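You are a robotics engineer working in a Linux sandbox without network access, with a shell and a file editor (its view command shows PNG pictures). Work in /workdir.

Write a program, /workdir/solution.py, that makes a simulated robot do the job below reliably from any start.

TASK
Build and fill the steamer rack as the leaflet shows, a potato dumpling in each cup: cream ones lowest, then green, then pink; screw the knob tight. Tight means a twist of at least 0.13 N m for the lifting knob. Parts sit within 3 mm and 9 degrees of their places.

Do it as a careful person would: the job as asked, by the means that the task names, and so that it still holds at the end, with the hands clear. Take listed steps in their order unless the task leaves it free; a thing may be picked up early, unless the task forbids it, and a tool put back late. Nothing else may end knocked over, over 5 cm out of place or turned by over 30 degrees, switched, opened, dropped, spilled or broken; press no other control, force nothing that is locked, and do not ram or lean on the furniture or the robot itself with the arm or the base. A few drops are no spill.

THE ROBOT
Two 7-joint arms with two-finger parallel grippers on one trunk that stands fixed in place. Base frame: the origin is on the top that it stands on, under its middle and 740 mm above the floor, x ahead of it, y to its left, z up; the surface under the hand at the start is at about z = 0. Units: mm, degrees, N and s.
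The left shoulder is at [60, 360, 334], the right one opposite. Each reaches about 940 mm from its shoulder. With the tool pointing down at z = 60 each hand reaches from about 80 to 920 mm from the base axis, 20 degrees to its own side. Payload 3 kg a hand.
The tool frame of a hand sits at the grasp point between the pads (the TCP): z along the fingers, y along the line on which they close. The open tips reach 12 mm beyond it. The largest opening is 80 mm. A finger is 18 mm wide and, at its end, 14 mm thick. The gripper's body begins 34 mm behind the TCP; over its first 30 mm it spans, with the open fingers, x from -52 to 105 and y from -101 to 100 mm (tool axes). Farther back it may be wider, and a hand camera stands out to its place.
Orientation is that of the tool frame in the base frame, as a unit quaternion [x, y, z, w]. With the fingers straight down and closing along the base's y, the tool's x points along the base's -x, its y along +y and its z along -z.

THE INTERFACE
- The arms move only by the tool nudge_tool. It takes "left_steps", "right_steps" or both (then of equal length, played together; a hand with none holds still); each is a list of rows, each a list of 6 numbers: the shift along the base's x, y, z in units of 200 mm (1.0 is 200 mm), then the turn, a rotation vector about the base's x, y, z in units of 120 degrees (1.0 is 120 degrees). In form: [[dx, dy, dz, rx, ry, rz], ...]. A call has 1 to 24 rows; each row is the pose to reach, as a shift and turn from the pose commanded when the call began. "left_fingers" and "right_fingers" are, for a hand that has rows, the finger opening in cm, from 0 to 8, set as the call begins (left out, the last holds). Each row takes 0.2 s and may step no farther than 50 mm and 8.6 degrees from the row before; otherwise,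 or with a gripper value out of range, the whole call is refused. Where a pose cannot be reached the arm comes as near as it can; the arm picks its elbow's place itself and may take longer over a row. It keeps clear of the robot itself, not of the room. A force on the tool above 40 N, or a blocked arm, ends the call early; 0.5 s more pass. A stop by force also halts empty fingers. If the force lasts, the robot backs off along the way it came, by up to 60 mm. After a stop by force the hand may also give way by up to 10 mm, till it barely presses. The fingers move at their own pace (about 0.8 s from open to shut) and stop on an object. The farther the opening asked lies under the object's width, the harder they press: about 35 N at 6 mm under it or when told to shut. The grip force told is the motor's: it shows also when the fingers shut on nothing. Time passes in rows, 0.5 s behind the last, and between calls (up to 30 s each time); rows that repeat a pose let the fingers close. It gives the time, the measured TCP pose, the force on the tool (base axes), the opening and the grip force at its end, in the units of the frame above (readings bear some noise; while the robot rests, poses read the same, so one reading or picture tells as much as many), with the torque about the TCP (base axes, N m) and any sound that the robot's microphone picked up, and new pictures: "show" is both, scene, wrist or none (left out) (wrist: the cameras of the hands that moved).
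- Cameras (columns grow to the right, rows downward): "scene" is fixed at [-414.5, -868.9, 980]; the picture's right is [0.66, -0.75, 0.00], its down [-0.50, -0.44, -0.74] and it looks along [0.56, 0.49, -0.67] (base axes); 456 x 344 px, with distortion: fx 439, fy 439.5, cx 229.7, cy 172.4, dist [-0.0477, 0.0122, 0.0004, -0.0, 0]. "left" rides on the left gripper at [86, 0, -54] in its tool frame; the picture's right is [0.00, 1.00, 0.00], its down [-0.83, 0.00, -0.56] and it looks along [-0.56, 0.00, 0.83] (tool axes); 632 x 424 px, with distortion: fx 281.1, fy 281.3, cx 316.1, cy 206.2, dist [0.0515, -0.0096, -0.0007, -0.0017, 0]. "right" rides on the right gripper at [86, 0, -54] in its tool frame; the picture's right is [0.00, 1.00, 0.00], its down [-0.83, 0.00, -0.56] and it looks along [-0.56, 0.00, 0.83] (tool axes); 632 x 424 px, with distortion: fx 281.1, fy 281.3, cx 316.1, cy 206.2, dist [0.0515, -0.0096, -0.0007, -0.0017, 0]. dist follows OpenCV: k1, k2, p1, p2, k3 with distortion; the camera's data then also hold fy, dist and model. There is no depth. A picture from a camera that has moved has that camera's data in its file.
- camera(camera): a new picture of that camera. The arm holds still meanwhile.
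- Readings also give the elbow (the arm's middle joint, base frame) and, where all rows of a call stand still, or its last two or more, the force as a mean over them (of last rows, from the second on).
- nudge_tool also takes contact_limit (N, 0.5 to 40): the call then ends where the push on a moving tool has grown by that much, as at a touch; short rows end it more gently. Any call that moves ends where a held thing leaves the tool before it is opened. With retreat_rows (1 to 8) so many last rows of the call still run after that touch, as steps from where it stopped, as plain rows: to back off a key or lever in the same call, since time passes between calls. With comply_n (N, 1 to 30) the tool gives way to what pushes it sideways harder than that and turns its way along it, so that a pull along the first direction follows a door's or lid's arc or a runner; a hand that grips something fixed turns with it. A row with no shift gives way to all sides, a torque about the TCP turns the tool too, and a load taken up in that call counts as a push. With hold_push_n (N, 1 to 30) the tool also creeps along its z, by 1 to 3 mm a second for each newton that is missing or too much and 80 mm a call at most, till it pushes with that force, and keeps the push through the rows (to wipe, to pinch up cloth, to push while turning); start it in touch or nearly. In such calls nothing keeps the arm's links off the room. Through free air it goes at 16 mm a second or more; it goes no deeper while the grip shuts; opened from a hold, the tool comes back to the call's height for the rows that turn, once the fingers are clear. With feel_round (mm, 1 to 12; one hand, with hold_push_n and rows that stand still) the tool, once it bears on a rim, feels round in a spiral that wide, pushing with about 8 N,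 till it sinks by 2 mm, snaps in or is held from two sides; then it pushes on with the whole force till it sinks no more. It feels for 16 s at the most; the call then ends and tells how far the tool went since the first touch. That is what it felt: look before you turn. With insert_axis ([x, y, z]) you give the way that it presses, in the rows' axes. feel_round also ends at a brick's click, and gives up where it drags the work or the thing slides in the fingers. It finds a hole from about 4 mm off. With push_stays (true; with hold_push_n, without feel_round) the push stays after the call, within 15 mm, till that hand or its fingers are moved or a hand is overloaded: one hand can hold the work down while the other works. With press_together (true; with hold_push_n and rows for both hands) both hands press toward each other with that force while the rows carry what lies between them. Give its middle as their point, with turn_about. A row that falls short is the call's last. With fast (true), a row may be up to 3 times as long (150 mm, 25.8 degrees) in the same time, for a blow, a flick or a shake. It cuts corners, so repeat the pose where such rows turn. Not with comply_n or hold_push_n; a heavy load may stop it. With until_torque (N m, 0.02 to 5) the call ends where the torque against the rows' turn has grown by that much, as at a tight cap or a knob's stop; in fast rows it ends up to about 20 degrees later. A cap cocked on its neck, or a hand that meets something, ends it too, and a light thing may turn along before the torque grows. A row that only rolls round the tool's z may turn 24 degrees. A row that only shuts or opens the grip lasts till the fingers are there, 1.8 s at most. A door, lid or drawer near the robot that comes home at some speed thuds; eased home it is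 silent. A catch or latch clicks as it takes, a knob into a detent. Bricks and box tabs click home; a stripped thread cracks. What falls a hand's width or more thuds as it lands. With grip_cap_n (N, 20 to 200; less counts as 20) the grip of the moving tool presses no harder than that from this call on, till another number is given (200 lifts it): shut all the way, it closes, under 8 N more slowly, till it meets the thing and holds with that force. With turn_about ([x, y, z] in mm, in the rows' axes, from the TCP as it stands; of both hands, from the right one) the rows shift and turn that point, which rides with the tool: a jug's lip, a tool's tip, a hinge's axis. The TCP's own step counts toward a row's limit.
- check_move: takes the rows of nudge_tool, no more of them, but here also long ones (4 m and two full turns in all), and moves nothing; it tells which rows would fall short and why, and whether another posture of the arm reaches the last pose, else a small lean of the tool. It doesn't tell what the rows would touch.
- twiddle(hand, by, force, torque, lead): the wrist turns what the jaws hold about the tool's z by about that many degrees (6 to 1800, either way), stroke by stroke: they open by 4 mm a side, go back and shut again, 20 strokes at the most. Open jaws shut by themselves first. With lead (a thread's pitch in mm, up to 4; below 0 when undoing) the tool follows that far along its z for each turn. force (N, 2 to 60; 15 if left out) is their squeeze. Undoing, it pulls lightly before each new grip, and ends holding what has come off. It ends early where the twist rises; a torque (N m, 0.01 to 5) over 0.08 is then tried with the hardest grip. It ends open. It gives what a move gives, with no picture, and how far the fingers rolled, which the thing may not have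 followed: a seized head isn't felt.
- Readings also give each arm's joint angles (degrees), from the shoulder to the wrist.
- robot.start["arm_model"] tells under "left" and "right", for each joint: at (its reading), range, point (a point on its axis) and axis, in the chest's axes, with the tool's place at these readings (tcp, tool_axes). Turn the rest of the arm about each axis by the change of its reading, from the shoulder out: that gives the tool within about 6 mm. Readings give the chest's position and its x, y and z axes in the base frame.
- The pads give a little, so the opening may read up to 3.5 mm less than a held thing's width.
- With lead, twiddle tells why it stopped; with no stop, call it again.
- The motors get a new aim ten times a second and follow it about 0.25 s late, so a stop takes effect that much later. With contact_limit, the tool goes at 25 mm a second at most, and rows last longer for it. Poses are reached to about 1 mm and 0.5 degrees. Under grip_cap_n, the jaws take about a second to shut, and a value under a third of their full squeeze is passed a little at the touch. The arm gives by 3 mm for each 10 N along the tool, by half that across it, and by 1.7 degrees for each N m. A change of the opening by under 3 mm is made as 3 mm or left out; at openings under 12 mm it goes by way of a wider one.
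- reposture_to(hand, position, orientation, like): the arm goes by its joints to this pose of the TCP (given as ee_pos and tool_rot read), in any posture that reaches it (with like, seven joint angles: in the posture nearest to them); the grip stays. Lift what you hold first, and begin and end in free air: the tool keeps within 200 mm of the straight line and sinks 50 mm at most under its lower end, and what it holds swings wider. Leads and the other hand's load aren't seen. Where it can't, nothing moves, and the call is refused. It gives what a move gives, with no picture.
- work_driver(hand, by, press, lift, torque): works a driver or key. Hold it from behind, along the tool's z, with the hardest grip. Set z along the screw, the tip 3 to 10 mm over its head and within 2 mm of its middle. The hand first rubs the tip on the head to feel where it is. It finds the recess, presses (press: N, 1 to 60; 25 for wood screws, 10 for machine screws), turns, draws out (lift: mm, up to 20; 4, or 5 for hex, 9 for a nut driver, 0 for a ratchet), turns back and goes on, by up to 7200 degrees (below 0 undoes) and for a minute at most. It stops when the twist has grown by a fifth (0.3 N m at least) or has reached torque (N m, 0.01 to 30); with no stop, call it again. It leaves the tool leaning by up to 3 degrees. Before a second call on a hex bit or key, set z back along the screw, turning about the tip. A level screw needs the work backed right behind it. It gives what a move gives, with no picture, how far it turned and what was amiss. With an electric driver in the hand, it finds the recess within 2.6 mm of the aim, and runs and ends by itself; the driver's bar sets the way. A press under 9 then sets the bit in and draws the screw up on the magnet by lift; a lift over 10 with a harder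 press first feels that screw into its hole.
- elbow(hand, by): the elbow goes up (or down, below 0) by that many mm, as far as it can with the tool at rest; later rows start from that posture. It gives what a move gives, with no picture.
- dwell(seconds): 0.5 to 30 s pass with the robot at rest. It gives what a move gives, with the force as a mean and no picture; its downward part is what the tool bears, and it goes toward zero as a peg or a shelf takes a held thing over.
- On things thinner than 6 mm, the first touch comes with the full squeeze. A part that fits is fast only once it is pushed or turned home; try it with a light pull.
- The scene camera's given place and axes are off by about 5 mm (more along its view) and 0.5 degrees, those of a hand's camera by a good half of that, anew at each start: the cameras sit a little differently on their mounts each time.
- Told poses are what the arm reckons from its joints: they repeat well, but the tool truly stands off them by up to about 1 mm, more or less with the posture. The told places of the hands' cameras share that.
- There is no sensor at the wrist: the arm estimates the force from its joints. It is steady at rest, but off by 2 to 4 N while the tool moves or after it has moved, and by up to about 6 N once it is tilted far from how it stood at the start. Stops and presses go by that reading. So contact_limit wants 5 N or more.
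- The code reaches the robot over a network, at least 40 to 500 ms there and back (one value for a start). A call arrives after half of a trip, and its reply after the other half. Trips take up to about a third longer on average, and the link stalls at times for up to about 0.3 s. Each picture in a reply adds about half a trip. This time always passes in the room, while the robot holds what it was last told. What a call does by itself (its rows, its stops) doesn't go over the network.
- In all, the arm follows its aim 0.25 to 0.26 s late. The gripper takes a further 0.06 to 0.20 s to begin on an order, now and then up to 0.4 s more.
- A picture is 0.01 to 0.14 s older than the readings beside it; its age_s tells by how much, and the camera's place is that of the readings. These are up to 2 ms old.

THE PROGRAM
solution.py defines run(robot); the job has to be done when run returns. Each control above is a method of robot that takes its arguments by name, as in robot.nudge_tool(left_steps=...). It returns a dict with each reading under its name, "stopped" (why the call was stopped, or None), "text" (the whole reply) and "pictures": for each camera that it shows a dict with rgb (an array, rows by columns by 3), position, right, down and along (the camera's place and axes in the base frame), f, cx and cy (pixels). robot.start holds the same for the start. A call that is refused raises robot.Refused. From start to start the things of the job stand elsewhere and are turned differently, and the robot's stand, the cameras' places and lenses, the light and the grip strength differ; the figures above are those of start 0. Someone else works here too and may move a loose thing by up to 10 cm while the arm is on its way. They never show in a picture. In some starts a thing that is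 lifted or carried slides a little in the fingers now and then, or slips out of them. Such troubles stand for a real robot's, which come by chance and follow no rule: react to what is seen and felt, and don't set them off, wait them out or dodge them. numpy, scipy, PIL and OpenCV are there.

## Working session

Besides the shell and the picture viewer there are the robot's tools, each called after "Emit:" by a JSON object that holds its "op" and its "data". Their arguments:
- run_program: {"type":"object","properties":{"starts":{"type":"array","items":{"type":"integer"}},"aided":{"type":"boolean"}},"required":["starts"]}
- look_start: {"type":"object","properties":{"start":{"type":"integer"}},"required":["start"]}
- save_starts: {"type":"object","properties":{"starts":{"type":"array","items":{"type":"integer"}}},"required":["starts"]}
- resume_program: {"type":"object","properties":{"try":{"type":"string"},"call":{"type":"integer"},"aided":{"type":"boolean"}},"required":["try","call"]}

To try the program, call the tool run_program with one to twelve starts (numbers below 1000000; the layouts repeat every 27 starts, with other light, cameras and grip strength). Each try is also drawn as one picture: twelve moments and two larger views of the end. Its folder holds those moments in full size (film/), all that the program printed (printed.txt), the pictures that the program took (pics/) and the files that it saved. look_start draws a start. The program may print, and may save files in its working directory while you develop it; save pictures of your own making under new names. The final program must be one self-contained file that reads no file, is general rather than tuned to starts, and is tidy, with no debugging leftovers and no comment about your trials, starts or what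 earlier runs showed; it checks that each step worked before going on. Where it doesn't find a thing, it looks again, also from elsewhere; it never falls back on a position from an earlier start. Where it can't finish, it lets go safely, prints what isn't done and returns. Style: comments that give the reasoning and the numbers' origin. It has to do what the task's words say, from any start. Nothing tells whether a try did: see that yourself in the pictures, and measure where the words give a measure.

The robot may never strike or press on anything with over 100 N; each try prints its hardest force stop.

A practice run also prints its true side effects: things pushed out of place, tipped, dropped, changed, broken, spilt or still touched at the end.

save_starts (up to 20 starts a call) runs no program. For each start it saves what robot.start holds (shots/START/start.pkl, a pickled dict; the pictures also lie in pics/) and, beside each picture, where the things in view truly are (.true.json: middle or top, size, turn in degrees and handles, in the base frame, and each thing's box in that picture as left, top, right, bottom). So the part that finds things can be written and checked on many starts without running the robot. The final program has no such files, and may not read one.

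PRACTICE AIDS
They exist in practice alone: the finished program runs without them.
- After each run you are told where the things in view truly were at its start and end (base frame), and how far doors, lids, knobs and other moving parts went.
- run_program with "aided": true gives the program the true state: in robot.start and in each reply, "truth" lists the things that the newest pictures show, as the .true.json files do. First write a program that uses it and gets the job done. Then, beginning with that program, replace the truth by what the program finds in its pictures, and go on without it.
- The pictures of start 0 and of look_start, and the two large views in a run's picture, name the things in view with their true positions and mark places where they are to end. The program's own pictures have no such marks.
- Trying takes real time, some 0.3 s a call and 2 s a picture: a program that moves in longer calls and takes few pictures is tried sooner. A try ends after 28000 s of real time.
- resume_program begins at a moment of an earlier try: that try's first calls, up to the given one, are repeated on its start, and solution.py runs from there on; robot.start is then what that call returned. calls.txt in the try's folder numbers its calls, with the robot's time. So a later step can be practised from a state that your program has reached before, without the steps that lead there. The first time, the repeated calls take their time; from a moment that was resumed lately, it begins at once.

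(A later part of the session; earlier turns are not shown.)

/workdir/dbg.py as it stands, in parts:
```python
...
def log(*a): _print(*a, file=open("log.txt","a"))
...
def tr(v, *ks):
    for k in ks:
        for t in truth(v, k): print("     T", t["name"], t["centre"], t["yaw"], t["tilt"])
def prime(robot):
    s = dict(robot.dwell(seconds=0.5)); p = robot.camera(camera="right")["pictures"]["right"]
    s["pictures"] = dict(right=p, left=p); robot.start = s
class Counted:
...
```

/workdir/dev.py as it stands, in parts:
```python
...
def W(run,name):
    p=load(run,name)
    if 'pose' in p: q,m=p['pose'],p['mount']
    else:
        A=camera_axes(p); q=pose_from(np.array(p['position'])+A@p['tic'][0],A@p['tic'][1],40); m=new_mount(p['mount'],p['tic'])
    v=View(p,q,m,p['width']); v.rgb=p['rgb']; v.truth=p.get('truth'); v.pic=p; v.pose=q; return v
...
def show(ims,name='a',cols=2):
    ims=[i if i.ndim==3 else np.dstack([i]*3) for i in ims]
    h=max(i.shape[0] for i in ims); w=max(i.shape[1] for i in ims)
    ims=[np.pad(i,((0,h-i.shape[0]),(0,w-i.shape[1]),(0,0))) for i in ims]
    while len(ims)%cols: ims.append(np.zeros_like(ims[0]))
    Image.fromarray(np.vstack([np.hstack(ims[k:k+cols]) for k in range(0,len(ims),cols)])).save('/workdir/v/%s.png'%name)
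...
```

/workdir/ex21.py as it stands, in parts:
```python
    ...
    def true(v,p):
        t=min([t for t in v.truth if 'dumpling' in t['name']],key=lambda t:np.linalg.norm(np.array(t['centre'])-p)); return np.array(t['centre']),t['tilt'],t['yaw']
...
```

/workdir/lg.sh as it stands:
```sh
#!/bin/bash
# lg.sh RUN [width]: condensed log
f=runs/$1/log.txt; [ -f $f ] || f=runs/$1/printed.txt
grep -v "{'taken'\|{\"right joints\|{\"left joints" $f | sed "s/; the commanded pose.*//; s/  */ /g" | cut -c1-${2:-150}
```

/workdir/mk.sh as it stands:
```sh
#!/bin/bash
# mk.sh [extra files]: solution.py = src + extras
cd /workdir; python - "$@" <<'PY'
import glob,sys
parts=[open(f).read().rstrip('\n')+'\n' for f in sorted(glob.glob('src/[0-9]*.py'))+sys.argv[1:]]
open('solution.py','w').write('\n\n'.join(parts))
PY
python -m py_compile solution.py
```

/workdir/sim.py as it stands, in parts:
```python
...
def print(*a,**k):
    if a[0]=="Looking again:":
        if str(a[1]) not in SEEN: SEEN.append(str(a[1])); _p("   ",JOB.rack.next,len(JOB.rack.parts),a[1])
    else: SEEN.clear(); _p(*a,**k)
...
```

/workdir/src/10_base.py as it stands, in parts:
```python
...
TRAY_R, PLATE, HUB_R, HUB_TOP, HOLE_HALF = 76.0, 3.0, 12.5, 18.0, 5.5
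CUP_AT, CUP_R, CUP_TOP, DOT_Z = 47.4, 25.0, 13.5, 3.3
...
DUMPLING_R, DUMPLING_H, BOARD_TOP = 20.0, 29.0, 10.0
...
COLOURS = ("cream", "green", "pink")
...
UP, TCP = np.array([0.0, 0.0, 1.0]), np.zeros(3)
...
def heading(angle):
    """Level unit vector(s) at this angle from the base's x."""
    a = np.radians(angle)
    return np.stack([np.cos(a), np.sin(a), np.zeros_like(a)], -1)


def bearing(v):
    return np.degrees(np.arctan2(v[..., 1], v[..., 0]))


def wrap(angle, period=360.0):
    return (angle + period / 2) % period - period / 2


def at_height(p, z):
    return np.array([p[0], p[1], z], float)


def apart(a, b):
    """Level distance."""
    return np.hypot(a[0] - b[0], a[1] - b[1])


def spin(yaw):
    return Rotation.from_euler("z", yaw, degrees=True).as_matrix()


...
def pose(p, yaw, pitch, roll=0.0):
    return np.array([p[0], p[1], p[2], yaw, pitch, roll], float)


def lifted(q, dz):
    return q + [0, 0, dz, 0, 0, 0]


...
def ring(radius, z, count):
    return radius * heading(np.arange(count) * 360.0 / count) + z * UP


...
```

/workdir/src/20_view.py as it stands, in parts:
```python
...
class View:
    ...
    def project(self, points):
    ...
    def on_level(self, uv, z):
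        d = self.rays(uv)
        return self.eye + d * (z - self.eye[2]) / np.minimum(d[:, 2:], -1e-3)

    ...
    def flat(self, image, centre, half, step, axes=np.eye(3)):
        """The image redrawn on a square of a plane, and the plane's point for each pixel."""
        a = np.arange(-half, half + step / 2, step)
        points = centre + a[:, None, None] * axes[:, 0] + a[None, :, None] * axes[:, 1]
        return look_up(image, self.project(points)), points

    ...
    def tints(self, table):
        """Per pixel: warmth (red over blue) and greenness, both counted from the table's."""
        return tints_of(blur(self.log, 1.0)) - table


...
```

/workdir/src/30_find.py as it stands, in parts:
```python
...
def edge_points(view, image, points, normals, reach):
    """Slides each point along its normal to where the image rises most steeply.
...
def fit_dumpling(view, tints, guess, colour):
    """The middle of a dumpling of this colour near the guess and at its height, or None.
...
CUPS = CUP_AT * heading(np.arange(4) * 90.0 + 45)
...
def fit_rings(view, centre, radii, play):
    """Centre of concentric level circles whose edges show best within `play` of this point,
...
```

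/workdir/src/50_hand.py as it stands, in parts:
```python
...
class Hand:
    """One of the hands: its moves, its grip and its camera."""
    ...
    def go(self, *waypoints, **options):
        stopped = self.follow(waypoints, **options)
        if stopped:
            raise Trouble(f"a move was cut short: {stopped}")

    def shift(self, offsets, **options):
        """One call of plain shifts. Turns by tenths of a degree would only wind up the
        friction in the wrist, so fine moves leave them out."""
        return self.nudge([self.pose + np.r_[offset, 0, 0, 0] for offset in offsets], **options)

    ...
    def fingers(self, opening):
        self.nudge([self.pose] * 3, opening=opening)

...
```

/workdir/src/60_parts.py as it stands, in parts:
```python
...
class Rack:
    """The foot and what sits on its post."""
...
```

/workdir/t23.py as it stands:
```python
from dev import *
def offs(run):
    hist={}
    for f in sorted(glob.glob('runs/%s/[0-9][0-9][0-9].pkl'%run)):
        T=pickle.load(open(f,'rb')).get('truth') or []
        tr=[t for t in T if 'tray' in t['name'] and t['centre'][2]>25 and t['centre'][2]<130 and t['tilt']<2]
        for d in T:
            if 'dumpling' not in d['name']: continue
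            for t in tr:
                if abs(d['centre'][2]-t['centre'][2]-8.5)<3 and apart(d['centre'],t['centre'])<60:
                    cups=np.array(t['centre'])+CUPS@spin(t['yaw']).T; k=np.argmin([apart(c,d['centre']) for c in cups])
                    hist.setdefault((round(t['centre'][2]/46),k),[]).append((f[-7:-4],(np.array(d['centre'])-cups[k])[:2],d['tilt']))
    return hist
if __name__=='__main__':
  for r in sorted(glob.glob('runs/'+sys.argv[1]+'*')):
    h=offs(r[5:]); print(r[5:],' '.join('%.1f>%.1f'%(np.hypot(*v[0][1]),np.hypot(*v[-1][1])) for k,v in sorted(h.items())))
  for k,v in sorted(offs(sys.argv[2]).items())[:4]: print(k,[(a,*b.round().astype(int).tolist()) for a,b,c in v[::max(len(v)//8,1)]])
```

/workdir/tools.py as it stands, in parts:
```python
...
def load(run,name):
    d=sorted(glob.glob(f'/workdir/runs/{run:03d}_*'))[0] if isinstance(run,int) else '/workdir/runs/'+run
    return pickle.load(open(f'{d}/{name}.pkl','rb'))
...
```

```bash
cd /workdir; cat > t82.py <<'E'
exec(open('t23.py').read().split("if __name__")[0])
for k,v in sorted(offs(sys.argv[1]).items()):
    if max(np.hypot(*x[1]) for x in v)>float(sys.argv[2]): print(k,[(a,*b.round(1).tolist(),c) for a,b,c in v][:40])
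E
python t82.py 046_start143 2.5 | cut -c1-900; ./lg.sh 046_start143 150 | grep  "^#\|placed\|stand" | sed -n 8,22p; python - <<'E'
import pickle
for p in ('072','086','100','130'):
    T=pickle.load(open('/workdir/runs/046_start143/%s.pkl'%p,'rb'))['truth']; print(p,[(t['name'][:9],t['centre'],t['yaw'],t['tilt']) for t in T if 'plain' in t['name'] or 'tray' in t['name'] and t['centre'][2]>20])
E
```

```text
(1, np.int64(2)) [('048', 0.3, -0.2, 0), ('049', 0.3, -0.2, 0), ('050', 0.3, -0.2, 0), ('051', 3.3, 0.8, 0), ('052', 3.3, 0.8, 0), ('053', 3.3, 0.8, 0), ('054', 3.3, 0.8, 0), ('055', 3.3, 0.8, 0), ('056', 3.3, 0.8, 0), ('057', 3.3, 0.8, 0), ('058', 3.3, 0.8, 0), ('059', 3.3, 0.8, 0), ('060', 3.3, 0.8, 0), ('061', 3.3, 0.8, 0), ('062', 3.3, 0.8, 0), ('063', 3.3, 0.8, 0), ('064', 3.3, 0.8, 0), ('065', 3.3, 0.8, 0), ('066', 3.3, 0.8, 0), ('067', 3.3, 0.8, 0), ('068', 3.3, 0.8, 0), ('069', 3.3, 0.8, 0), ('070', 3.3, 0.8, 0), ('071', 3.3, 0.8, 0), ('072', 3.3, 0.8, 0), ('073', 3.3, 0.8, 0), ('074', 3.3, 0.8, 0), ('075', 3.3, 0.8, 0), ('076', 3.3, 0.8, 0), ('077', 3.3, 0.8, 0), ('078', 3.3, 0.8, 0), ('079', 3.3, 0.8, 0), ('080', 3.3, 0.8, 0), ('081', 3.3, 0.8, 0), ('082', 3.3, 0.8, 0), ('083', 3.3, 0.8, 0), ('084', 3.3, 0.8, 0), ('085', 3.3, 0.8, 0), ('086', 3.3, 0.8, 0), ('087', 3.3, 0.8, 0)]
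# 5 cream call 213 pic 43 t 376.1 cpu 34
 placed [-0.78 -0.25 17.8 ]
# 6 cream call 239 pic 48 t 424.9 cpu 39
# 7 cream call 257 pic 51 t 462.5 cpu 42
# 8 cream call 280 pic 59 t 490.3 cpu 47
 placed [ 0.36 -0.68 17.8 ]
# 9 cream call 327 pic 70 t 578.0 cpu 56
 placed [-0.12 -0.64 17.8 ]
# 10 tray call 357 pic 76 t 628.7 cpu 58
# 11 tube call 406 pic 86 t 703.0 cpu 61
# 12 tube call 415 pic 87 t 720.5 cpu 62
# 13 tube call 443 pic 95 t 759.0 cpu 69
# 14 green call 492 pic 107 t 863.7 cpu 85
 placed [ 0.28 -0.64 17.8 ]
# 15 green call 521 pic 112 t 917.8 cpu 92
072 [('plain dum', [344.0, -225.0, 42.0], -120.0, 0), ('plain dum', [368.0, -130.0, 42.0], 30.0, 0), ('plain dum', [184.0, -301.0, 49.0], 107.0, 180), ('plain dum', [400.0, -189.0, 42.0], -106.0, 0), ('steamer t', [354.0, -177.0, 33.0], -148.0, 0)]
086 [('plain dum', [344.0, -225.0, 42.0], -120.0, 0), ('plain dum', [368.0, -130.0, 42.0], 30.0, 0), ('plain dum', [307.0, -167.0, 42.0], 172.0, 180), ('plain dum', [400.0, -189.0, 42.0], -106.0, 0), ('steamer t', [354.0, -177.0, 33.0], -148.0, 0), ('steamer t', [353.0, -178.0, 79.0], -147.0, 0)]
100 [('plain dum', [344.0, -225.0, 42.0], -120.0, 0), ('plain dum', [368.0, -130.0, 42.0], 30.0, 0), ('plain dum', [307.0, -167.0, 42.0], 172.0, 180), ('plain dum', [400.0, -189.0, 42.0], -106.0, 0), ('steamer t', [354.0, -177.0, 33.0], -148.0, 0), ('steamer t', [353.0, -178.0, 79.0], -147.0, 0)]
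130 [('plain dum', [344.0, -225.0, 42.0], -120.0, 0), ('plain dum', [368.0, -130.0, 42.0], 30.0, 0), ('plain dum', [307.0, -167.0, 42.0], 172.0, 180), ('plain dum', [400.0, -189.0, 42.0], -106.0, 0), ('steamer t', [354.0, -177.0, 33.0], -148.0, 0), ('steamer t', [353.0, -178.0, 79.0], -147.0, 0)]
```

```bash
cd /workdir; cat > t83.py <<'E'
exec(open('dev.py').read())
run='046_start143'; ims=[]
for p in ('076','077','078','079'):
    v=W(run,p); f,_=v.flat(v.rgb.astype(np.float32),np.array([354,-177.5,24+13.5]),85,0.5); ims.append(np.nan_to_num(f).astype(np.uint8)); print(p,v.eye.round())
show(ims,cols=4)
E
python t83.py
```

```text
076 [ 354. -178.  400.]
077 [ 375. -192.  272.]
078 [ 365. -154.  272.]
079 [ 327. -171.  272.]
```

View /workdir/v/a.png

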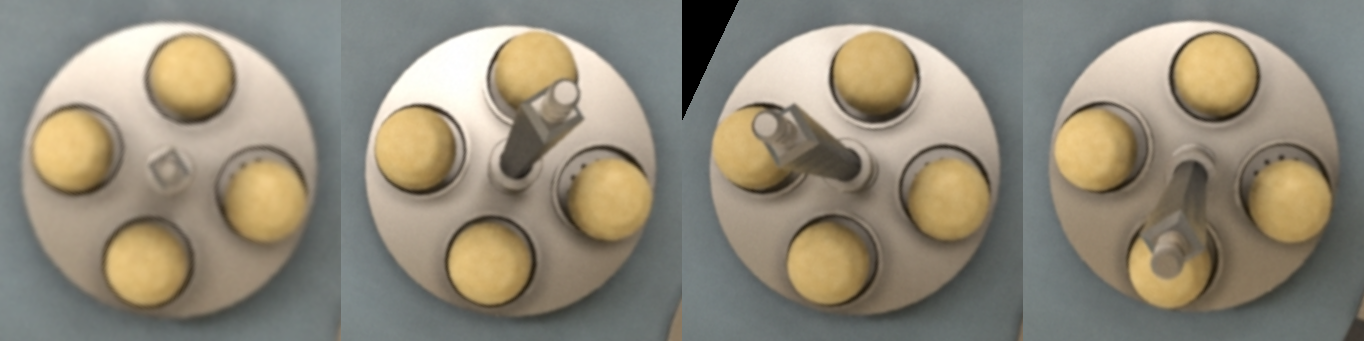

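```bash
cd /workdir; cat > t84.py <<'E'
exec(open('dev.py').read())
def storeys(pattern):
    for d in sorted(glob.glob('runs/'+pattern)):
        run=d[5:]; L=open(d+'/log.txt').read().split('\n')
        marks=[(int(l.split()[1]),l.split()[2],int(l.split()[6])) for l in L if l.startswith('# ') and len(l.split())>7]
        for a,b in zip(marks,marks[1:]):
            if a[1] in COLOURS and b[1] in ('tray','lid'):
                st=pickle.load(open(d+'/state%02d.pkl'%b[0],'rb')); rack=Rack(); rack.__dict__.update(st['rack'])
                v=W(run,'%03d'%b[2])
                if abs(v.eye[2]-400)>3: continue
                T=v.truth; tr=[t for t in T if 'tray' in t['name'] and abs(t['centre'][2]-9-rack.floor)<3]
                if not tr: continue
                cups=np.array(tr[0]['centre'])+CUPS@spin(tr[0]['yaw']).T; true=[]
                for c in rack.cups():
                    ds=[t for t in T if 'dumpling' in t['name'] and abs(t['centre'][2]-rack.floor-18)<4 and apart(t['centre'],c)<12]
                    true.append((np.array(ds[0]['centre'])-min(cups,key=lambda x:apart(x,c)))[:2] if ds else [np.nan]*2)
                yield dict(run=run,pic=b[2],v=v,rack=rack,table=st['table'],true=np.array(true),dyaw=wrap(tr[0]['yaw']-rack.yaw-rack.twist,90))
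if __name__=='__main__':
  E=[]
  for c in storeys('04[236]*'):
    v,rack=c['v'],c['rack']; tints=v.tints(c['table'])
    mid,cl=fit_rings(v,at_height(rack.post,rack.floor+PLATE),(TRAY_R,),3)
    mid2=v.on_level(v.project(mid),rack.floor+PLATE)[0]
    for k,cup in enumerate(rack.cups()):
        m=fit_dumpling(v,tints,cup+(DOT_Z+DUMPLING_H/2)*UP,rack.colour)
        if m is None: print('none',c['run'],c['pic'],k); continue
        out=heading(bearing(cup-rack.post)); R=np.array([out[:2],[-out[1],out[0]]])
        E.append([*R@((m-cup)[:2]-c['true'][k]),*R@((m-cup-mid2+rack.post)[:2]-c['true'][k]),c['dyaw'],mid[2]-rack.floor-PLATE,rack.floor])
  E=np.array(E); print(len(E)); 
  for f in (24,70,116): print(f,np.nanmean(E[E[:,6]==f],0),np.nanstd(E[E[:,6]==f],0))
  print(np.nanpercentile(np.hypot(E[:,0],E[:,1]),[50,90,99,100]),np.nanpercentile(np.hypot(E[:,2],E[:,3]),[50,90,99,100]),abs(E[:,4]).max())
E
python t84.py
```

```text
none 043_start128 51 1
243
24 [ 0.53 -0.08  0.53 -0.08  0.14 -0.94 24.  ] [1.08 1.32 0.82 1.07 0.55 0.72 0.  ]
70 [ 1.07 -0.14  1.07 -0.14  0.25 -1.09 70.  ] [0.89 0.98 0.61 0.81 0.54 0.6  0.  ]
116 [  0.97  -0.35   0.97  -0.35  -0.19  -1.35 116.  ] [0.99 1.25 0.59 1.03 0.75 0.45 0.  ]
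[1.54 2.6  3.59 3.71] [1.34 2.14 2.72 2.79] 2.3500907189135205
```

```bash
cd /workdir; cat > t85.py <<'E'
exec(open('t84.py').read().split("if __name__")[0])
def rim(v,cup,R=23.0):
    n=ring(1,0,72); c=cup+CUP_TOP*UP
    for reach in (3.0,1.6):
        f,_=edge_points(v,v.light,c+R*n,n,reach)
        if len(f)<18: return None,0,0
        fit=least_squares(lambda x:np.hypot(*(f[:,:2]-x).T)-R,c[:2],loss='cauchy',f_scale=0.4); c=at_height(fit.x,c[2])
    return c,np.median(fit.fun)+R,np.sum(abs(fit.fun)<0.6)/72
E=[]
for c in list(storeys('04[236]*'))[int(sys.argv[1])::2]:
    rack=c['rack']
    for j in range(4):
        v=W(c['run'],'%03d'%(c['pic']+j))
        if j and not (apart(v.eye,rack.post)<32 and v.eye[2]<330): continue
        tints=v.tints(c['table'])
        for k,cup in enumerate(rack.cups()):
            m=fit_dumpling(v,tints,cup+(DOT_Z+DUMPLING_H/2)*UP,rack.colour); r,R,sh=rim(v,cup)
            if m is None or r is None: continue
            out=heading(bearing(cup-v.eye)); M=np.array([out[:2],[-out[1],out[0]]])
            E.append([*M@((m-r)[:2]-c['true'][k]),R,sh,j>0,rack.floor,apart(cup,v.eye)/(v.eye[2]-rack.floor-15),*(m-r)[:2],*c['true'][k],hash((c['run'],c['pic'],k))%100000])
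pickle.dump(E,open('t85_%s.pkl'%sys.argv[1],'wb'))
E
(python t85.py 0 & python t85.py 1; wait); cat > t85s.py <<'E'
import pickle,numpy as np
np.set_printoptions(suppress=True,precision=2)
E=np.array(sum([pickle.load(open('/workdir/t85_%d.pkl'%k,'rb')) for k in (0,1)],[])); E=E[np.isfinite(E[:,0])]
for j in (0,1):
    for f in (24,70,116):
        e=E[(E[:,4]==j)&(E[:,5]==f)]; print(j,f,len(e),e[:,:4].mean(0),e[:,:4].std(0),np.percentile(np.hypot(e[:,0],e[:,1]),[50,90,100]))
e=E[E[:,4]==1]; print(np.polyfit(e[:,6],e[:,0],1))
for lo,hi in ((0,.15),(.15,.25),(.25,.35),(.35,.6)):
    x=e[(e[:,6]>lo)&(e[:,6]<=hi)]; print(lo,hi,len(x),x[:,:4].mean(0),x[:,:4].std(0))
E
python t85s.py
```

```text
0 24 107 [ 0.98 -0.06 23.1   0.93] [0.85 0.97 0.08 0.09] [1.39 2.41 3.25]
0 70 116 [ 1.63 -0.16 23.    0.97] [0.63 0.77 0.09 0.04] [1.9  2.48 3.17]
0 116 20 [ 1.62  0.11 22.96  0.98] [0.55 0.76 0.06 0.03] [1.85 2.38 3.28]
1 24 229 [ 0.88 -0.06 22.97  0.89] [0.95 0.73 0.09 0.14] [1.37 2.15 3.01]
1 70 348 [ 1.28  0.02 22.89  0.85] [0.66 0.6  0.08 0.15] [1.47 2.13 4.52]
1 116 55 [ 1.34  0.1  22.85  0.81] [0.83 0.47 0.08 0.13] [1.57 2.34 2.88]
[3.94 0.14]
0 0.15 158 [ 0.5  -0.1  22.85  0.98] [0.89 0.68 0.09 0.05]
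0.15 0.25 129 [ 1.3   0.17 22.94  0.94] [0.63 0.58 0.1  0.09]
0.25 0.35 227 [ 1.2  -0.06 22.95  0.83] [0.69 0.64 0.08 0.12]
0.35 0.6 118 [ 1.71  0.05 22.92  0.66] [0.51 0.63 0.06 0.08]
```

```bash
cd /workdir; cat t53.py | head -20; python - <<'E'
exec(open('/workdir/t23.py').read().split("if __name__")[0])
for r in sorted(glob.glob('runs/04[236]*')):
    run=r[5:]; L=open(r+'/log.txt').read().split('\n'); marks=[(l.split()[2],int(l.split()[6])) for l in L if l.startswith('# ') and len(l.split())>7]; ev={}
    for k,v in sorted(offs(run).items()):
        for a,b in zip(v,v[1:]):
            if np.linalg.norm(a[1]-b[1])>1.45:
                m=[x for x in marks if x[1]<int(b[0])][-1]; ev.setdefault((m[0],int(a[0])-m[1],int(b[0])-m[1]),[]).append('%.1f>%.1f'%(np.hypot(*a[1]),np.hypot(*b[1])))
    if ev: print(run,ev)
E
```

```text
from dev import *
for d in sorted(glob.glob('runs/04[23]_*')):
    L=[l.split() for l in open(d+'/log.txt') if l.startswith('#')]
    step=lambda n:[(l[2],n-int(l[6])) for l in L if int(l[6])<n][-1]
    last={}; out=[]
    for f in sorted(glob.glob(d+'/[0-9][0-9][0-9].pkl')):
        p=pickle.load(open(f,'rb')); T=p['truth'] or []; n=int(f[-7:-4])
        foot=[t for t in T if 'foot' in t['name'] or 'tray' in t['name'] and t['centre'][2]>30 and t['centre'][2]<128 and t['tilt']<2]
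        if not foot: continue
        c=np.array(foot[0]['centre']); mv=[]
        for t in T:
            q=np.array(t['centre'])
            if 'dumpling' in t['name'] and abs(apart(q,c)-47)<8 and min(abs(q[2]-z) for z in (41.5,87.5,133.5))<1.6:
                key=next((k for k,v in last.items() if np.linalg.norm(v[0]-q)<8),(n,len(last)))
                if key in last and n-last[key][1]<=2: mv.append(q-last[key][0])
                last[key]=(q,n)
        if len(mv)>=2 and np.mean(np.hypot(*np.array(mv)[:,:2].T))>1.0: out.append((step(n),np.mean(mv,0)[:2].round(1).tolist(),len(mv)))
    print(d[5:],out)
042_start106 {('cream', 1, 2): ['1.9>2.2'], ('twist', 4, 5): ['3.0>4.6']}
043_start109 {('twist', 4, 5): ['1.4>0.5']}
043_start111 {('cream', 2, 3): ['1.7>4.0', '0.5>3.2'], ('twist', 4, 5): ['1.8>0.9'], ('twist', -2, 1): ['0.9>2.5'], ('twist', 0, 1): ['0.9>3.2', '0.5>2.7', '0.9>3.1']}
043_start115 {('cream', 4, 5): ['1.6>0.2'], ('cream', 1, 5): ['2.2>1.0']}
046_start143 {('cream', 2, 3): ['2.0>1.9', '0.4>3.4']}
046_start144 {('twist', 0, 1): ['0.7>2.2']}
046_start147 {('twist', 4, 5): ['1.6>0.6'], ('twist', 0, 1): ['1.0>1.0', '1.0>1.7']}
```

```bash
cd /workdir; cat > t86.py <<'E'
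from dev import *
for run in sys.argv[1:]:
    L=open('runs/%s/log.txt'%run).read().split('\n'); A=np.loadtxt('runs/%s/arm.txt'%run)
    m=[l.split() for l in L if l.startswith('#') and l.split()[2]=='twist'][0]; c,p=int(m[4]),int(m[6])
    print(run,[l.strip() for l in L if l.startswith(('   knob','   felt'))])
    calls=open('runs/%s/calls.txt'%run).read().split('\n')
    for a in A[(A[:,0]>c-4)&(A[:,0]<c+4)]: print('   ',int(a[0])-c,'t %.1f'%a[1],a[2:5],'w',a[19],a[20],'F',a[21:24])
    for k in (p-1,p,p+1):
        T=load(run,'%03d'%k)['truth']; print('   ',k,[(t['name'][8:12],t['centre'],t['yaw'],t['tilt']) for t in T if 'foot' in t['name'] or 'knob' in t['name'] or 'cover' in t['name']])
E
python t86.py 043_start111 046_start144 046_start147 046_start150 | cut -c1-200
```

```text
043_start111 ['knob [  0.43   0.08 182.  ]']
    -3 t 1195.4 [ 378.6 -205.2  217.9] w 35.0 29.6 F [0.7 0.6 0.4]
    -2 t 1196.6 [ 378.6 -205.4  213.9] w 35.0 29.6 F [0.5 0.9 0.1]
    -1 t 1199.0 [ 379.1 -205.1  203.1] w 35.0 30.0 F [0.3 0.3 2.2]
    0 t 1200.4 [ 379.1 -205.1  203. ] w 52.1 0.0 F [-0.7  1.3  1.4]
    2 t 1203.1 [ 384.2 -253.6  245.9] w 52.1 0.0 F [-0.8  1.3  1.3]
    3 t 1204.1 [ 384.2 -253.6  245.9] w 52.1 0.0 F [-0.3  1.8  0.8]
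    150 [('foot', [379.0, -205.0, 94.0], -64.0, 0)]
    151 [('foot', [379.0, -205.0, 94.0], -64.0, 0)]
    152 [('foot', [379.0, -205.0, 94.0], -64.0, 0)]
046_start144 ['knob [  0.19  -0.24 182.6 ]']
    -3 t 1480.0 [ 387.  -202.2  213.9] w 34.3 37.6 F [-4.   1.   0.9]
    -2 t 1481.4 [ 386.9 -202.1  212.8] w 34.3 38.1 F [-3.8  1.8  0.7]
    -1 t 1483.5 [ 387.1 -202.4  203.4] w 34.3 37.9 F [-2.8 -0.6  1.6]
    0 t 1485.1 [ 387.  -202.4  203.4] w 52.3 0.1 F [-3.5  1.5  0.3]
    2 t 1488.3 [ 390.7 -254.7  250.6] w 52.3 0.0 F [-2.8  1.3  2. ]
    161 [('foot', [387.0, -201.0, 94.0], -64.0, 0)]
    162 [('foot', [387.0, -201.0, 94.0], -64.0, 0)]
    163 [('foot', [387.0, -202.0, 94.0], -64.0, 0)]
046_start147 ['knob [ -0.41   0.19 181.9 ]']
    -3 t 1094.2 [ 398.6 -216.8  213.4] w 34.6 36.4 F [0.1 0.7 0.1]
    -2 t 1095.3 [ 397.7 -216.4  213.3] w 34.6 37.0 F [ 0.   0.8 -0.1]
    -1 t 1097.3 [ 397.4 -216.3  202.7] w 34.6 37.4 F [-2.   1.4 -0.3]
    0 t 1098.7 [ 397.4 -216.3  202.7] w 51.6 0.1 F [-1.  -0.4 -0.1]
    2 t 1101.4 [ 397.2 -259.5  246.4] w 51.6 0.0 F [ 0.8  1.7 -0.9]
    147 [('foot', [398.0, -217.0, 94.0], -67.0, 0)]
    148 [('foot', [398.0, -217.0, 94.0], -67.0, 0)]
    149 [('foot', [398.0, -217.0, 94.0], -67.0, 0)]
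046_start150 ['knob [  0.4    0.08 182.  ]']
    -3 t 1096.8 [ 386.4 -200.9  214.9] w 34.6 45.1 F [0.8 1.  0.9]
    -2 t 1098.0 [ 387.6 -200.3  213.9] w 34.6 45.1 F [-0.9 -0.9  0. ]
    -1 t 1100.0 [ 387.7 -200.4  203.5] w 34.6 45.2 F [-1.8 -1.  -0.2]
    0 t 1101.6 [ 387.7 -200.4  203.4] w 51.7 0.0 F [-1.5 -1.2  0. ]
    2 t 1104.5 [ 392.7 -249.   249.7] w 51.7 0.1 F [-1.4 -2.4  0.9]
    146 [('foot', [388.0, -200.0, 94.0], -64.0, 0)]
    147 [('foot', [388.0, -200.0, 94.0], -64.0, 0)]
    148 [('foot', [388.0, -200.0, 94.0], -64.0, 0)]
```

```bash
cd /workdir; grep "^# .* twist" runs/043_start111/log.txt | head -1; cat > ex25.py <<'E'
def dump(robot,tag):
    T=robot.camera(camera='right')['truth']+robot.camera(camera='scene')['truth']; D={}
    for t in T:
        if 'dumpling' in t['name'] and 'board' not in t['name'] or 'foot' in t['name'] or 'knob' in t['name']: D[(t['centre'][2],round(bearing(np.array(t['centre'])-[379,-205,0])/90),t['name'][:9])]=t['centre'][:2]+[t['tilt']]
    log(tag,' '.join('%d:%d,%d,%d'%(k[0],*v) for k,v in sorted(D.items())))
def run(robot):
    robot=Counted(robot); prime(robot); H=Hand(robot,'right'); dump(robot,'before')
    for k in range(12):
        s=H.shift([-UP*1.0]*1,contact_limit=6); dump(robot,'%.1f %s %s'%(H.pose[2],H.force.round(1),bool(s)))
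        if s or H.force[2]>3.5: break
    H.fingers(52); dump(robot,'open')
    H.go(lifted(H.pose,40),stride=10); dump(robot,'up')
E
./mk.sh dbg.py ex25.py
```

```text
# 23 twist call 803 pic 151 t 1200.4 cpu 86
```

```bash
cd /workdir && ls src && wc -l src/*.py && cat mk.sh && cat ex25.py
```

```text
10_base.py
20_view.py
30_find.py
40_room.py
50_hand.py
60_parts.py
70_job.py
   123 src/10_base.py
   102 src/20_view.py
   624 src/30_find.py
   177 src/40_room.py
   213 src/50_hand.py
   153 src/60_parts.py
  1023 src/70_job.py
  2415 total
#!/bin/bash
# mk.sh [extra files]: solution.py = src + extras
cd /workdir; python - "$@" <<'PY'
import glob,sys
parts=[open(f).read().rstrip('\n')+'\n' for f in sorted(glob.glob('src/[0-9]*.py'))+sys.argv[1:]]
open('solution.py','w').write('\n\n'.join(parts))
PY
python -m py_compile solution.py
def dump(robot,tag):
    T=robot.camera(camera='right')['truth']+robot.camera(camera='scene')['truth']; D={}
    for t in T:
        if 'dumpling' in t['name'] and 'board' not in t['name'] or 'foot' in t['name'] or 'knob' in t['name']: D[(t['centre'][2],round(bearing(np.array(t['centre'])-[379,-205,0])/90),t['name'][:9])]=t['centre'][:2]+[t['tilt']]
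    log(tag,' '.join('%d:%d,%d,%d'%(k[0],*v) for k,v in sorted(D.items())))
def run(robot):
    robot=Counted(robot); prime(robot); H=Hand(robot,'right'); dump(robot,'before')
    for k in range(12):
        s=H.shift([-UP*1.0]*1,contact_limit=6); dump(robot,'%.1f %s %s'%(H.pose[2],H.force.round(1),bool(s)))
        if s or H.force[2]>3.5: break
    H.fingers(52); dump(robot,'open')
    H.go(lifted(H.pose,40),stride=10); dump(robot,'up')
```

```bash
cd /workdir && cat src/10_base.py src/20_view.py
```

```text
"""Builds and fills the dumpling steamer as its leaflet shows.

The leaflet's order: foot; three times a tray, then a spacer tube and four dumplings
(cream, green, pink); lid; knob. The right arm does the work and finds everything
with its hand camera, which it first calibrates on the perforations of a tray.
The post is taller than the fingers are long, so the hand leans away from it and
can lower each part right down to its seat.

Units are mm, degrees and N. A pose is [x, y, z, yaw, pitch, roll] of the TCP. With
all angles 0 the fingers point down and the camera is on the side of -x; with a
negative pitch the hand leans away from the camera's side, which puts the camera on top.
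"""
from itertools import combinations, islice, permutations, product

import cv2
import numpy as np
from scipy.optimize import least_squares, minimize
from scipy.spatial import cKDTree
from scipy.spatial.transform import Rotation

# The parts, as measured in calibrated close-up pictures.
FOOT_R, FOOT_RIM, COLLAR_TOP = 68.0, 11.0, 24.0
POST_HALF, POST_SHOULDER, POST_TOP, STUD_FACE_R = 5.0, 174.0, 189.0, 2.0
TRAY_R, PLATE, HUB_R, HUB_TOP, HOLE_HALF = 76.0, 3.0, 12.5, 18.0, 5.5
CUP_AT, CUP_R, CUP_TOP, DOT_Z = 47.4, 25.0, 13.5, 3.3
TUBE_R, TUBE_BORE, TUBE_H = 11.25, 7.5, 28.0
LID_R, LID_TOP = 60.0, 12.0
KNOB_R, KNOB_H, NECK_R, KNOB_SEAT, THREAD_PITCH = 17.5, 28.0, 10.0, 175.6, 1.0
DUMPLING_R, DUMPLING_H, BOARD_TOP = 20.0, 29.0, 10.0
STOREY = HUB_TOP + TUBE_H
LID_RIM = COLLAR_TOP + 3 * STOREY + PLATE
COLOURS = ("cream", "green", "pink")
# The small things, which roll and tip over when they fall: their convex outlines and their
# holes, as radius and height from the middle. A dumpling is much the same either way up.
PROFILES = {"tube": [(TUBE_R, -14), (TUBE_R, 14)],
            "knob": [(NECK_R, -14), (KNOB_R, -1), (KNOB_R, 9), (14.5, 14)],
            **dict.fromkeys(COLOURS, [(10, -14.5), (16.4, -10), (18.8, -5.7), (19.9, 0),
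                                      (18.8, 5.7), (16.4, 10), (10, 14.5)])}
HOLES = {"tube": [(TUBE_BORE, -14), (TUBE_BORE, 14)], "knob": [(3.2, -14)]}
# The tilts in which the knob can rest: on its neck, on neck and head, on its side, on its top.
KNOB_RESTS = (0, 58, 90, 180)
# The partition behind the table.
BACK_WALL = 825.0
STACK = ["tray", "tube"] * 3 + ["lid", "knob"]

UP, TCP = np.array([0.0, 0.0, 1.0]), np.zeros(3)
FINGERS_DOWN = np.diag([-1.0, 1.0, -1.0])


class Trouble(Exception):
    """A step did not work out; the caller looks again and has another go."""


class NoWay(Trouble):
    """The arm finds no way to a pose, and has not set out."""


def heading(angle):
    """Level unit vector(s) at this angle from the base's x."""
    a = np.radians(angle)
    return np.stack([np.cos(a), np.sin(a), np.zeros_like(a)], -1)


def bearing(v):
    return np.degrees(np.arctan2(v[..., 1], v[..., 0]))


def wrap(angle, period=360.0):
    return (angle + period / 2) % period - period / 2


def at_height(p, z):
    return np.array([p[0], p[1], z], float)


def apart(a, b):
    """Level distance."""
    return np.hypot(a[0] - b[0], a[1] - b[1])


def spin(yaw):
    return Rotation.from_euler("z", yaw, degrees=True).as_matrix()


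def turned(vector):
    return Rotation.from_rotvec(vector, degrees=True).as_matrix()


def tilt_of(axis):
    return np.degrees(np.arccos(np.clip(axis[2], -1, 1)))


def frame_along(axis):
    """Axes of which this one is the third."""
    return spin(bearing(axis)) @ turned([0, tilt_of(axis), 0])


def pose(p, yaw, pitch, roll=0.0):
    return np.array([p[0], p[1], p[2], yaw, pitch, roll], float)


def lifted(q, dz):
    return q + [0, 0, dz, 0, 0, 0]


def axes_of(q):
    """The tool's axes (columns) at the pose(s) q."""
    angles = np.asarray(q)[..., 3:6] * [1, -1, 1]
    return Rotation.from_euler("ZYX", angles, degrees=True).as_matrix() @ FINGERS_DOWN


def pose_from(p, axes, yaw_near):
    yaw, pitch, roll = Rotation.from_matrix(axes @ FINGERS_DOWN).as_euler("ZYX", degrees=True)
    return pose(p, yaw_near + wrap(yaw - yaw_near), -pitch, roll)


def ring(radius, z, count):
    return radius * heading(np.arange(count) * 360.0 / count) + z * UP


def skin(kind):
    """Points all over a small thing, from its middle."""
    return np.vstack([ring(radius, z, 30) for radius, z in PROFILES[kind]])
# ---------------------------------------------------------------- pictures

def blur(image, sigma):
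    return cv2.GaussianBlur(image, None, sigma)


def disc_kernel(diameter):
    size = int(diameter) // 2 * 2 + 1
    return cv2.getStructuringElement(cv2.MORPH_ELLIPSE, (size, size))


def look_up(image, uv, outside=np.nan):
    """The image's values at pixel positions of any shape."""
    flat = uv.reshape(-1, uv.shape[-2] if uv.ndim > 1 else 1, 2).astype(np.float32)
    values = cv2.remap(image, flat[..., 0], flat[..., 1], cv2.INTER_LINEAR,
                       borderValue=(outside,) * 3)
    return values.reshape(uv.shape[:-1] + image.shape[2:])


class View:
    """A hand camera's picture. The place told with it is off by a mm or two against the
    hand's readings, so the camera is placed by those, and corrected by its calibrated `mount`."""

    def __init__(self, picture, hand_pose, mount, opening):
        self.K = np.array([[picture["f"], 0, picture["cx"]],
                           [0, picture["fy"], picture["cy"]], [0, 0, 1]])
        self.dist = np.array(picture["dist"], float)
        self.tcp, self.tool_axes = hand_pose[:3], axes_of(hand_pose)
        self.remount(mount)
        # In logarithms, shade and colour cast are mere offsets.
        self.log = np.log(picture["rgb"].astype(np.float32) + 6)
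        self.grey = self.log.mean(2)
        # Blur leaves an edge in its place only in the plain values.
        self.light = picture["rgb"].astype(np.float32).mean(2)
        self.free = self._past_fingers(opening)

    def remount(self, mount):
        """Sets the camera at this place and rotation vector in the tool's frame."""
        self.eye = self.tcp + self.tool_axes @ mount[:3]
        self.axes = self.tool_axes @ turned(mount[3:])

    def project(self, points):
        c = (np.asarray(points, float) - self.eye) @ self.axes
        depth = np.maximum(c[..., 2], 1.0)
        x, y = np.clip(c[..., 0] / depth, -2, 2), np.clip(c[..., 1] / depth, -2, 2)
        k1, k2, p1, p2, k3 = self.dist
        r2 = x * x + y * y
        gain = 1 + r2 * (k1 + r2 * (k2 + r2 * k3))
        xd = x * gain + 2 * p1 * x * y + p2 * (r2 + 2 * x * x)
        yd = y * gain + p1 * (r2 + 2 * y * y) + 2 * p2 * x * y
        return np.stack([xd, yd], -1) * np.diag(self.K)[:2] + self.K[:2, 2]

    def rays(self, uv):
        """Unit directions of sight through these pixels."""
        n = cv2.undistortPoints(np.asarray(uv, float).reshape(-1, 1, 2), self.K, self.dist)[:, 0]
        d = np.column_stack([n, np.ones(len(n))]) @ self.axes.T
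        return d / np.linalg.norm(d, axis=1, keepdims=True)

    def on_level(self, uv, z):
        d = self.rays(uv)
        return self.eye + d * (z - self.eye[2]) / np.minimum(d[:, 2:], -1e-3)

    def sees(self, points):
        """Which of the points lie in the picture and not behind a finger."""
        return look_up(self.free, self.project(points), 0) > 0.99

    def frames(self, points):
        """Whether all the points lie within the picture's border."""
        return np.isfinite(look_up(self.grey, self.project(points))).all()

    def flat(self, image, centre, half, step, axes=np.eye(3)):
        """The image redrawn on a square of a plane, and the plane's point for each pixel."""
        a = np.arange(-half, half + step / 2, step)
        points = centre + a[:, None, None] * axes[:, 0] + a[None, :, None] * axes[:, 1]
        return look_up(image, self.project(points)), points

    def _past_fingers(self, opening):
        free = np.ones(self.grey.shape, np.float32)
        # The gripper's body may show along the picture's lower edge.
        free[-16:] = 0
        for low, high in finger_boxes(opening):
            corners = box_corners(low - 2, high + 2) @ self.tool_axes.T + self.tcp
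            cv2.fillConvexPoly(free, cv2.convexHull(self.project(corners).astype(np.int32)), 0)
        return free

    def tints(self, table):
        """Per pixel: warmth (red over blue) and greenness, both counted from the table's."""
        return tints_of(blur(self.log, 1.0)) - table


def tints_of(log):
    r, g, b = log[..., 0], log[..., 1], log[..., 2]
    return np.stack([r - b, g - (r + b) / 2], -1)


def table_tint(view):
    """The table's colour: the commonest one in a view from high above."""
    tints = tints_of(blur(view.log, 2.0))[view.free > 0][::7]
    bluer = tints[tints[:, 0] <= np.percentile(tints[:, 0], 55)]
    return np.median(bluer, axis=0)
```

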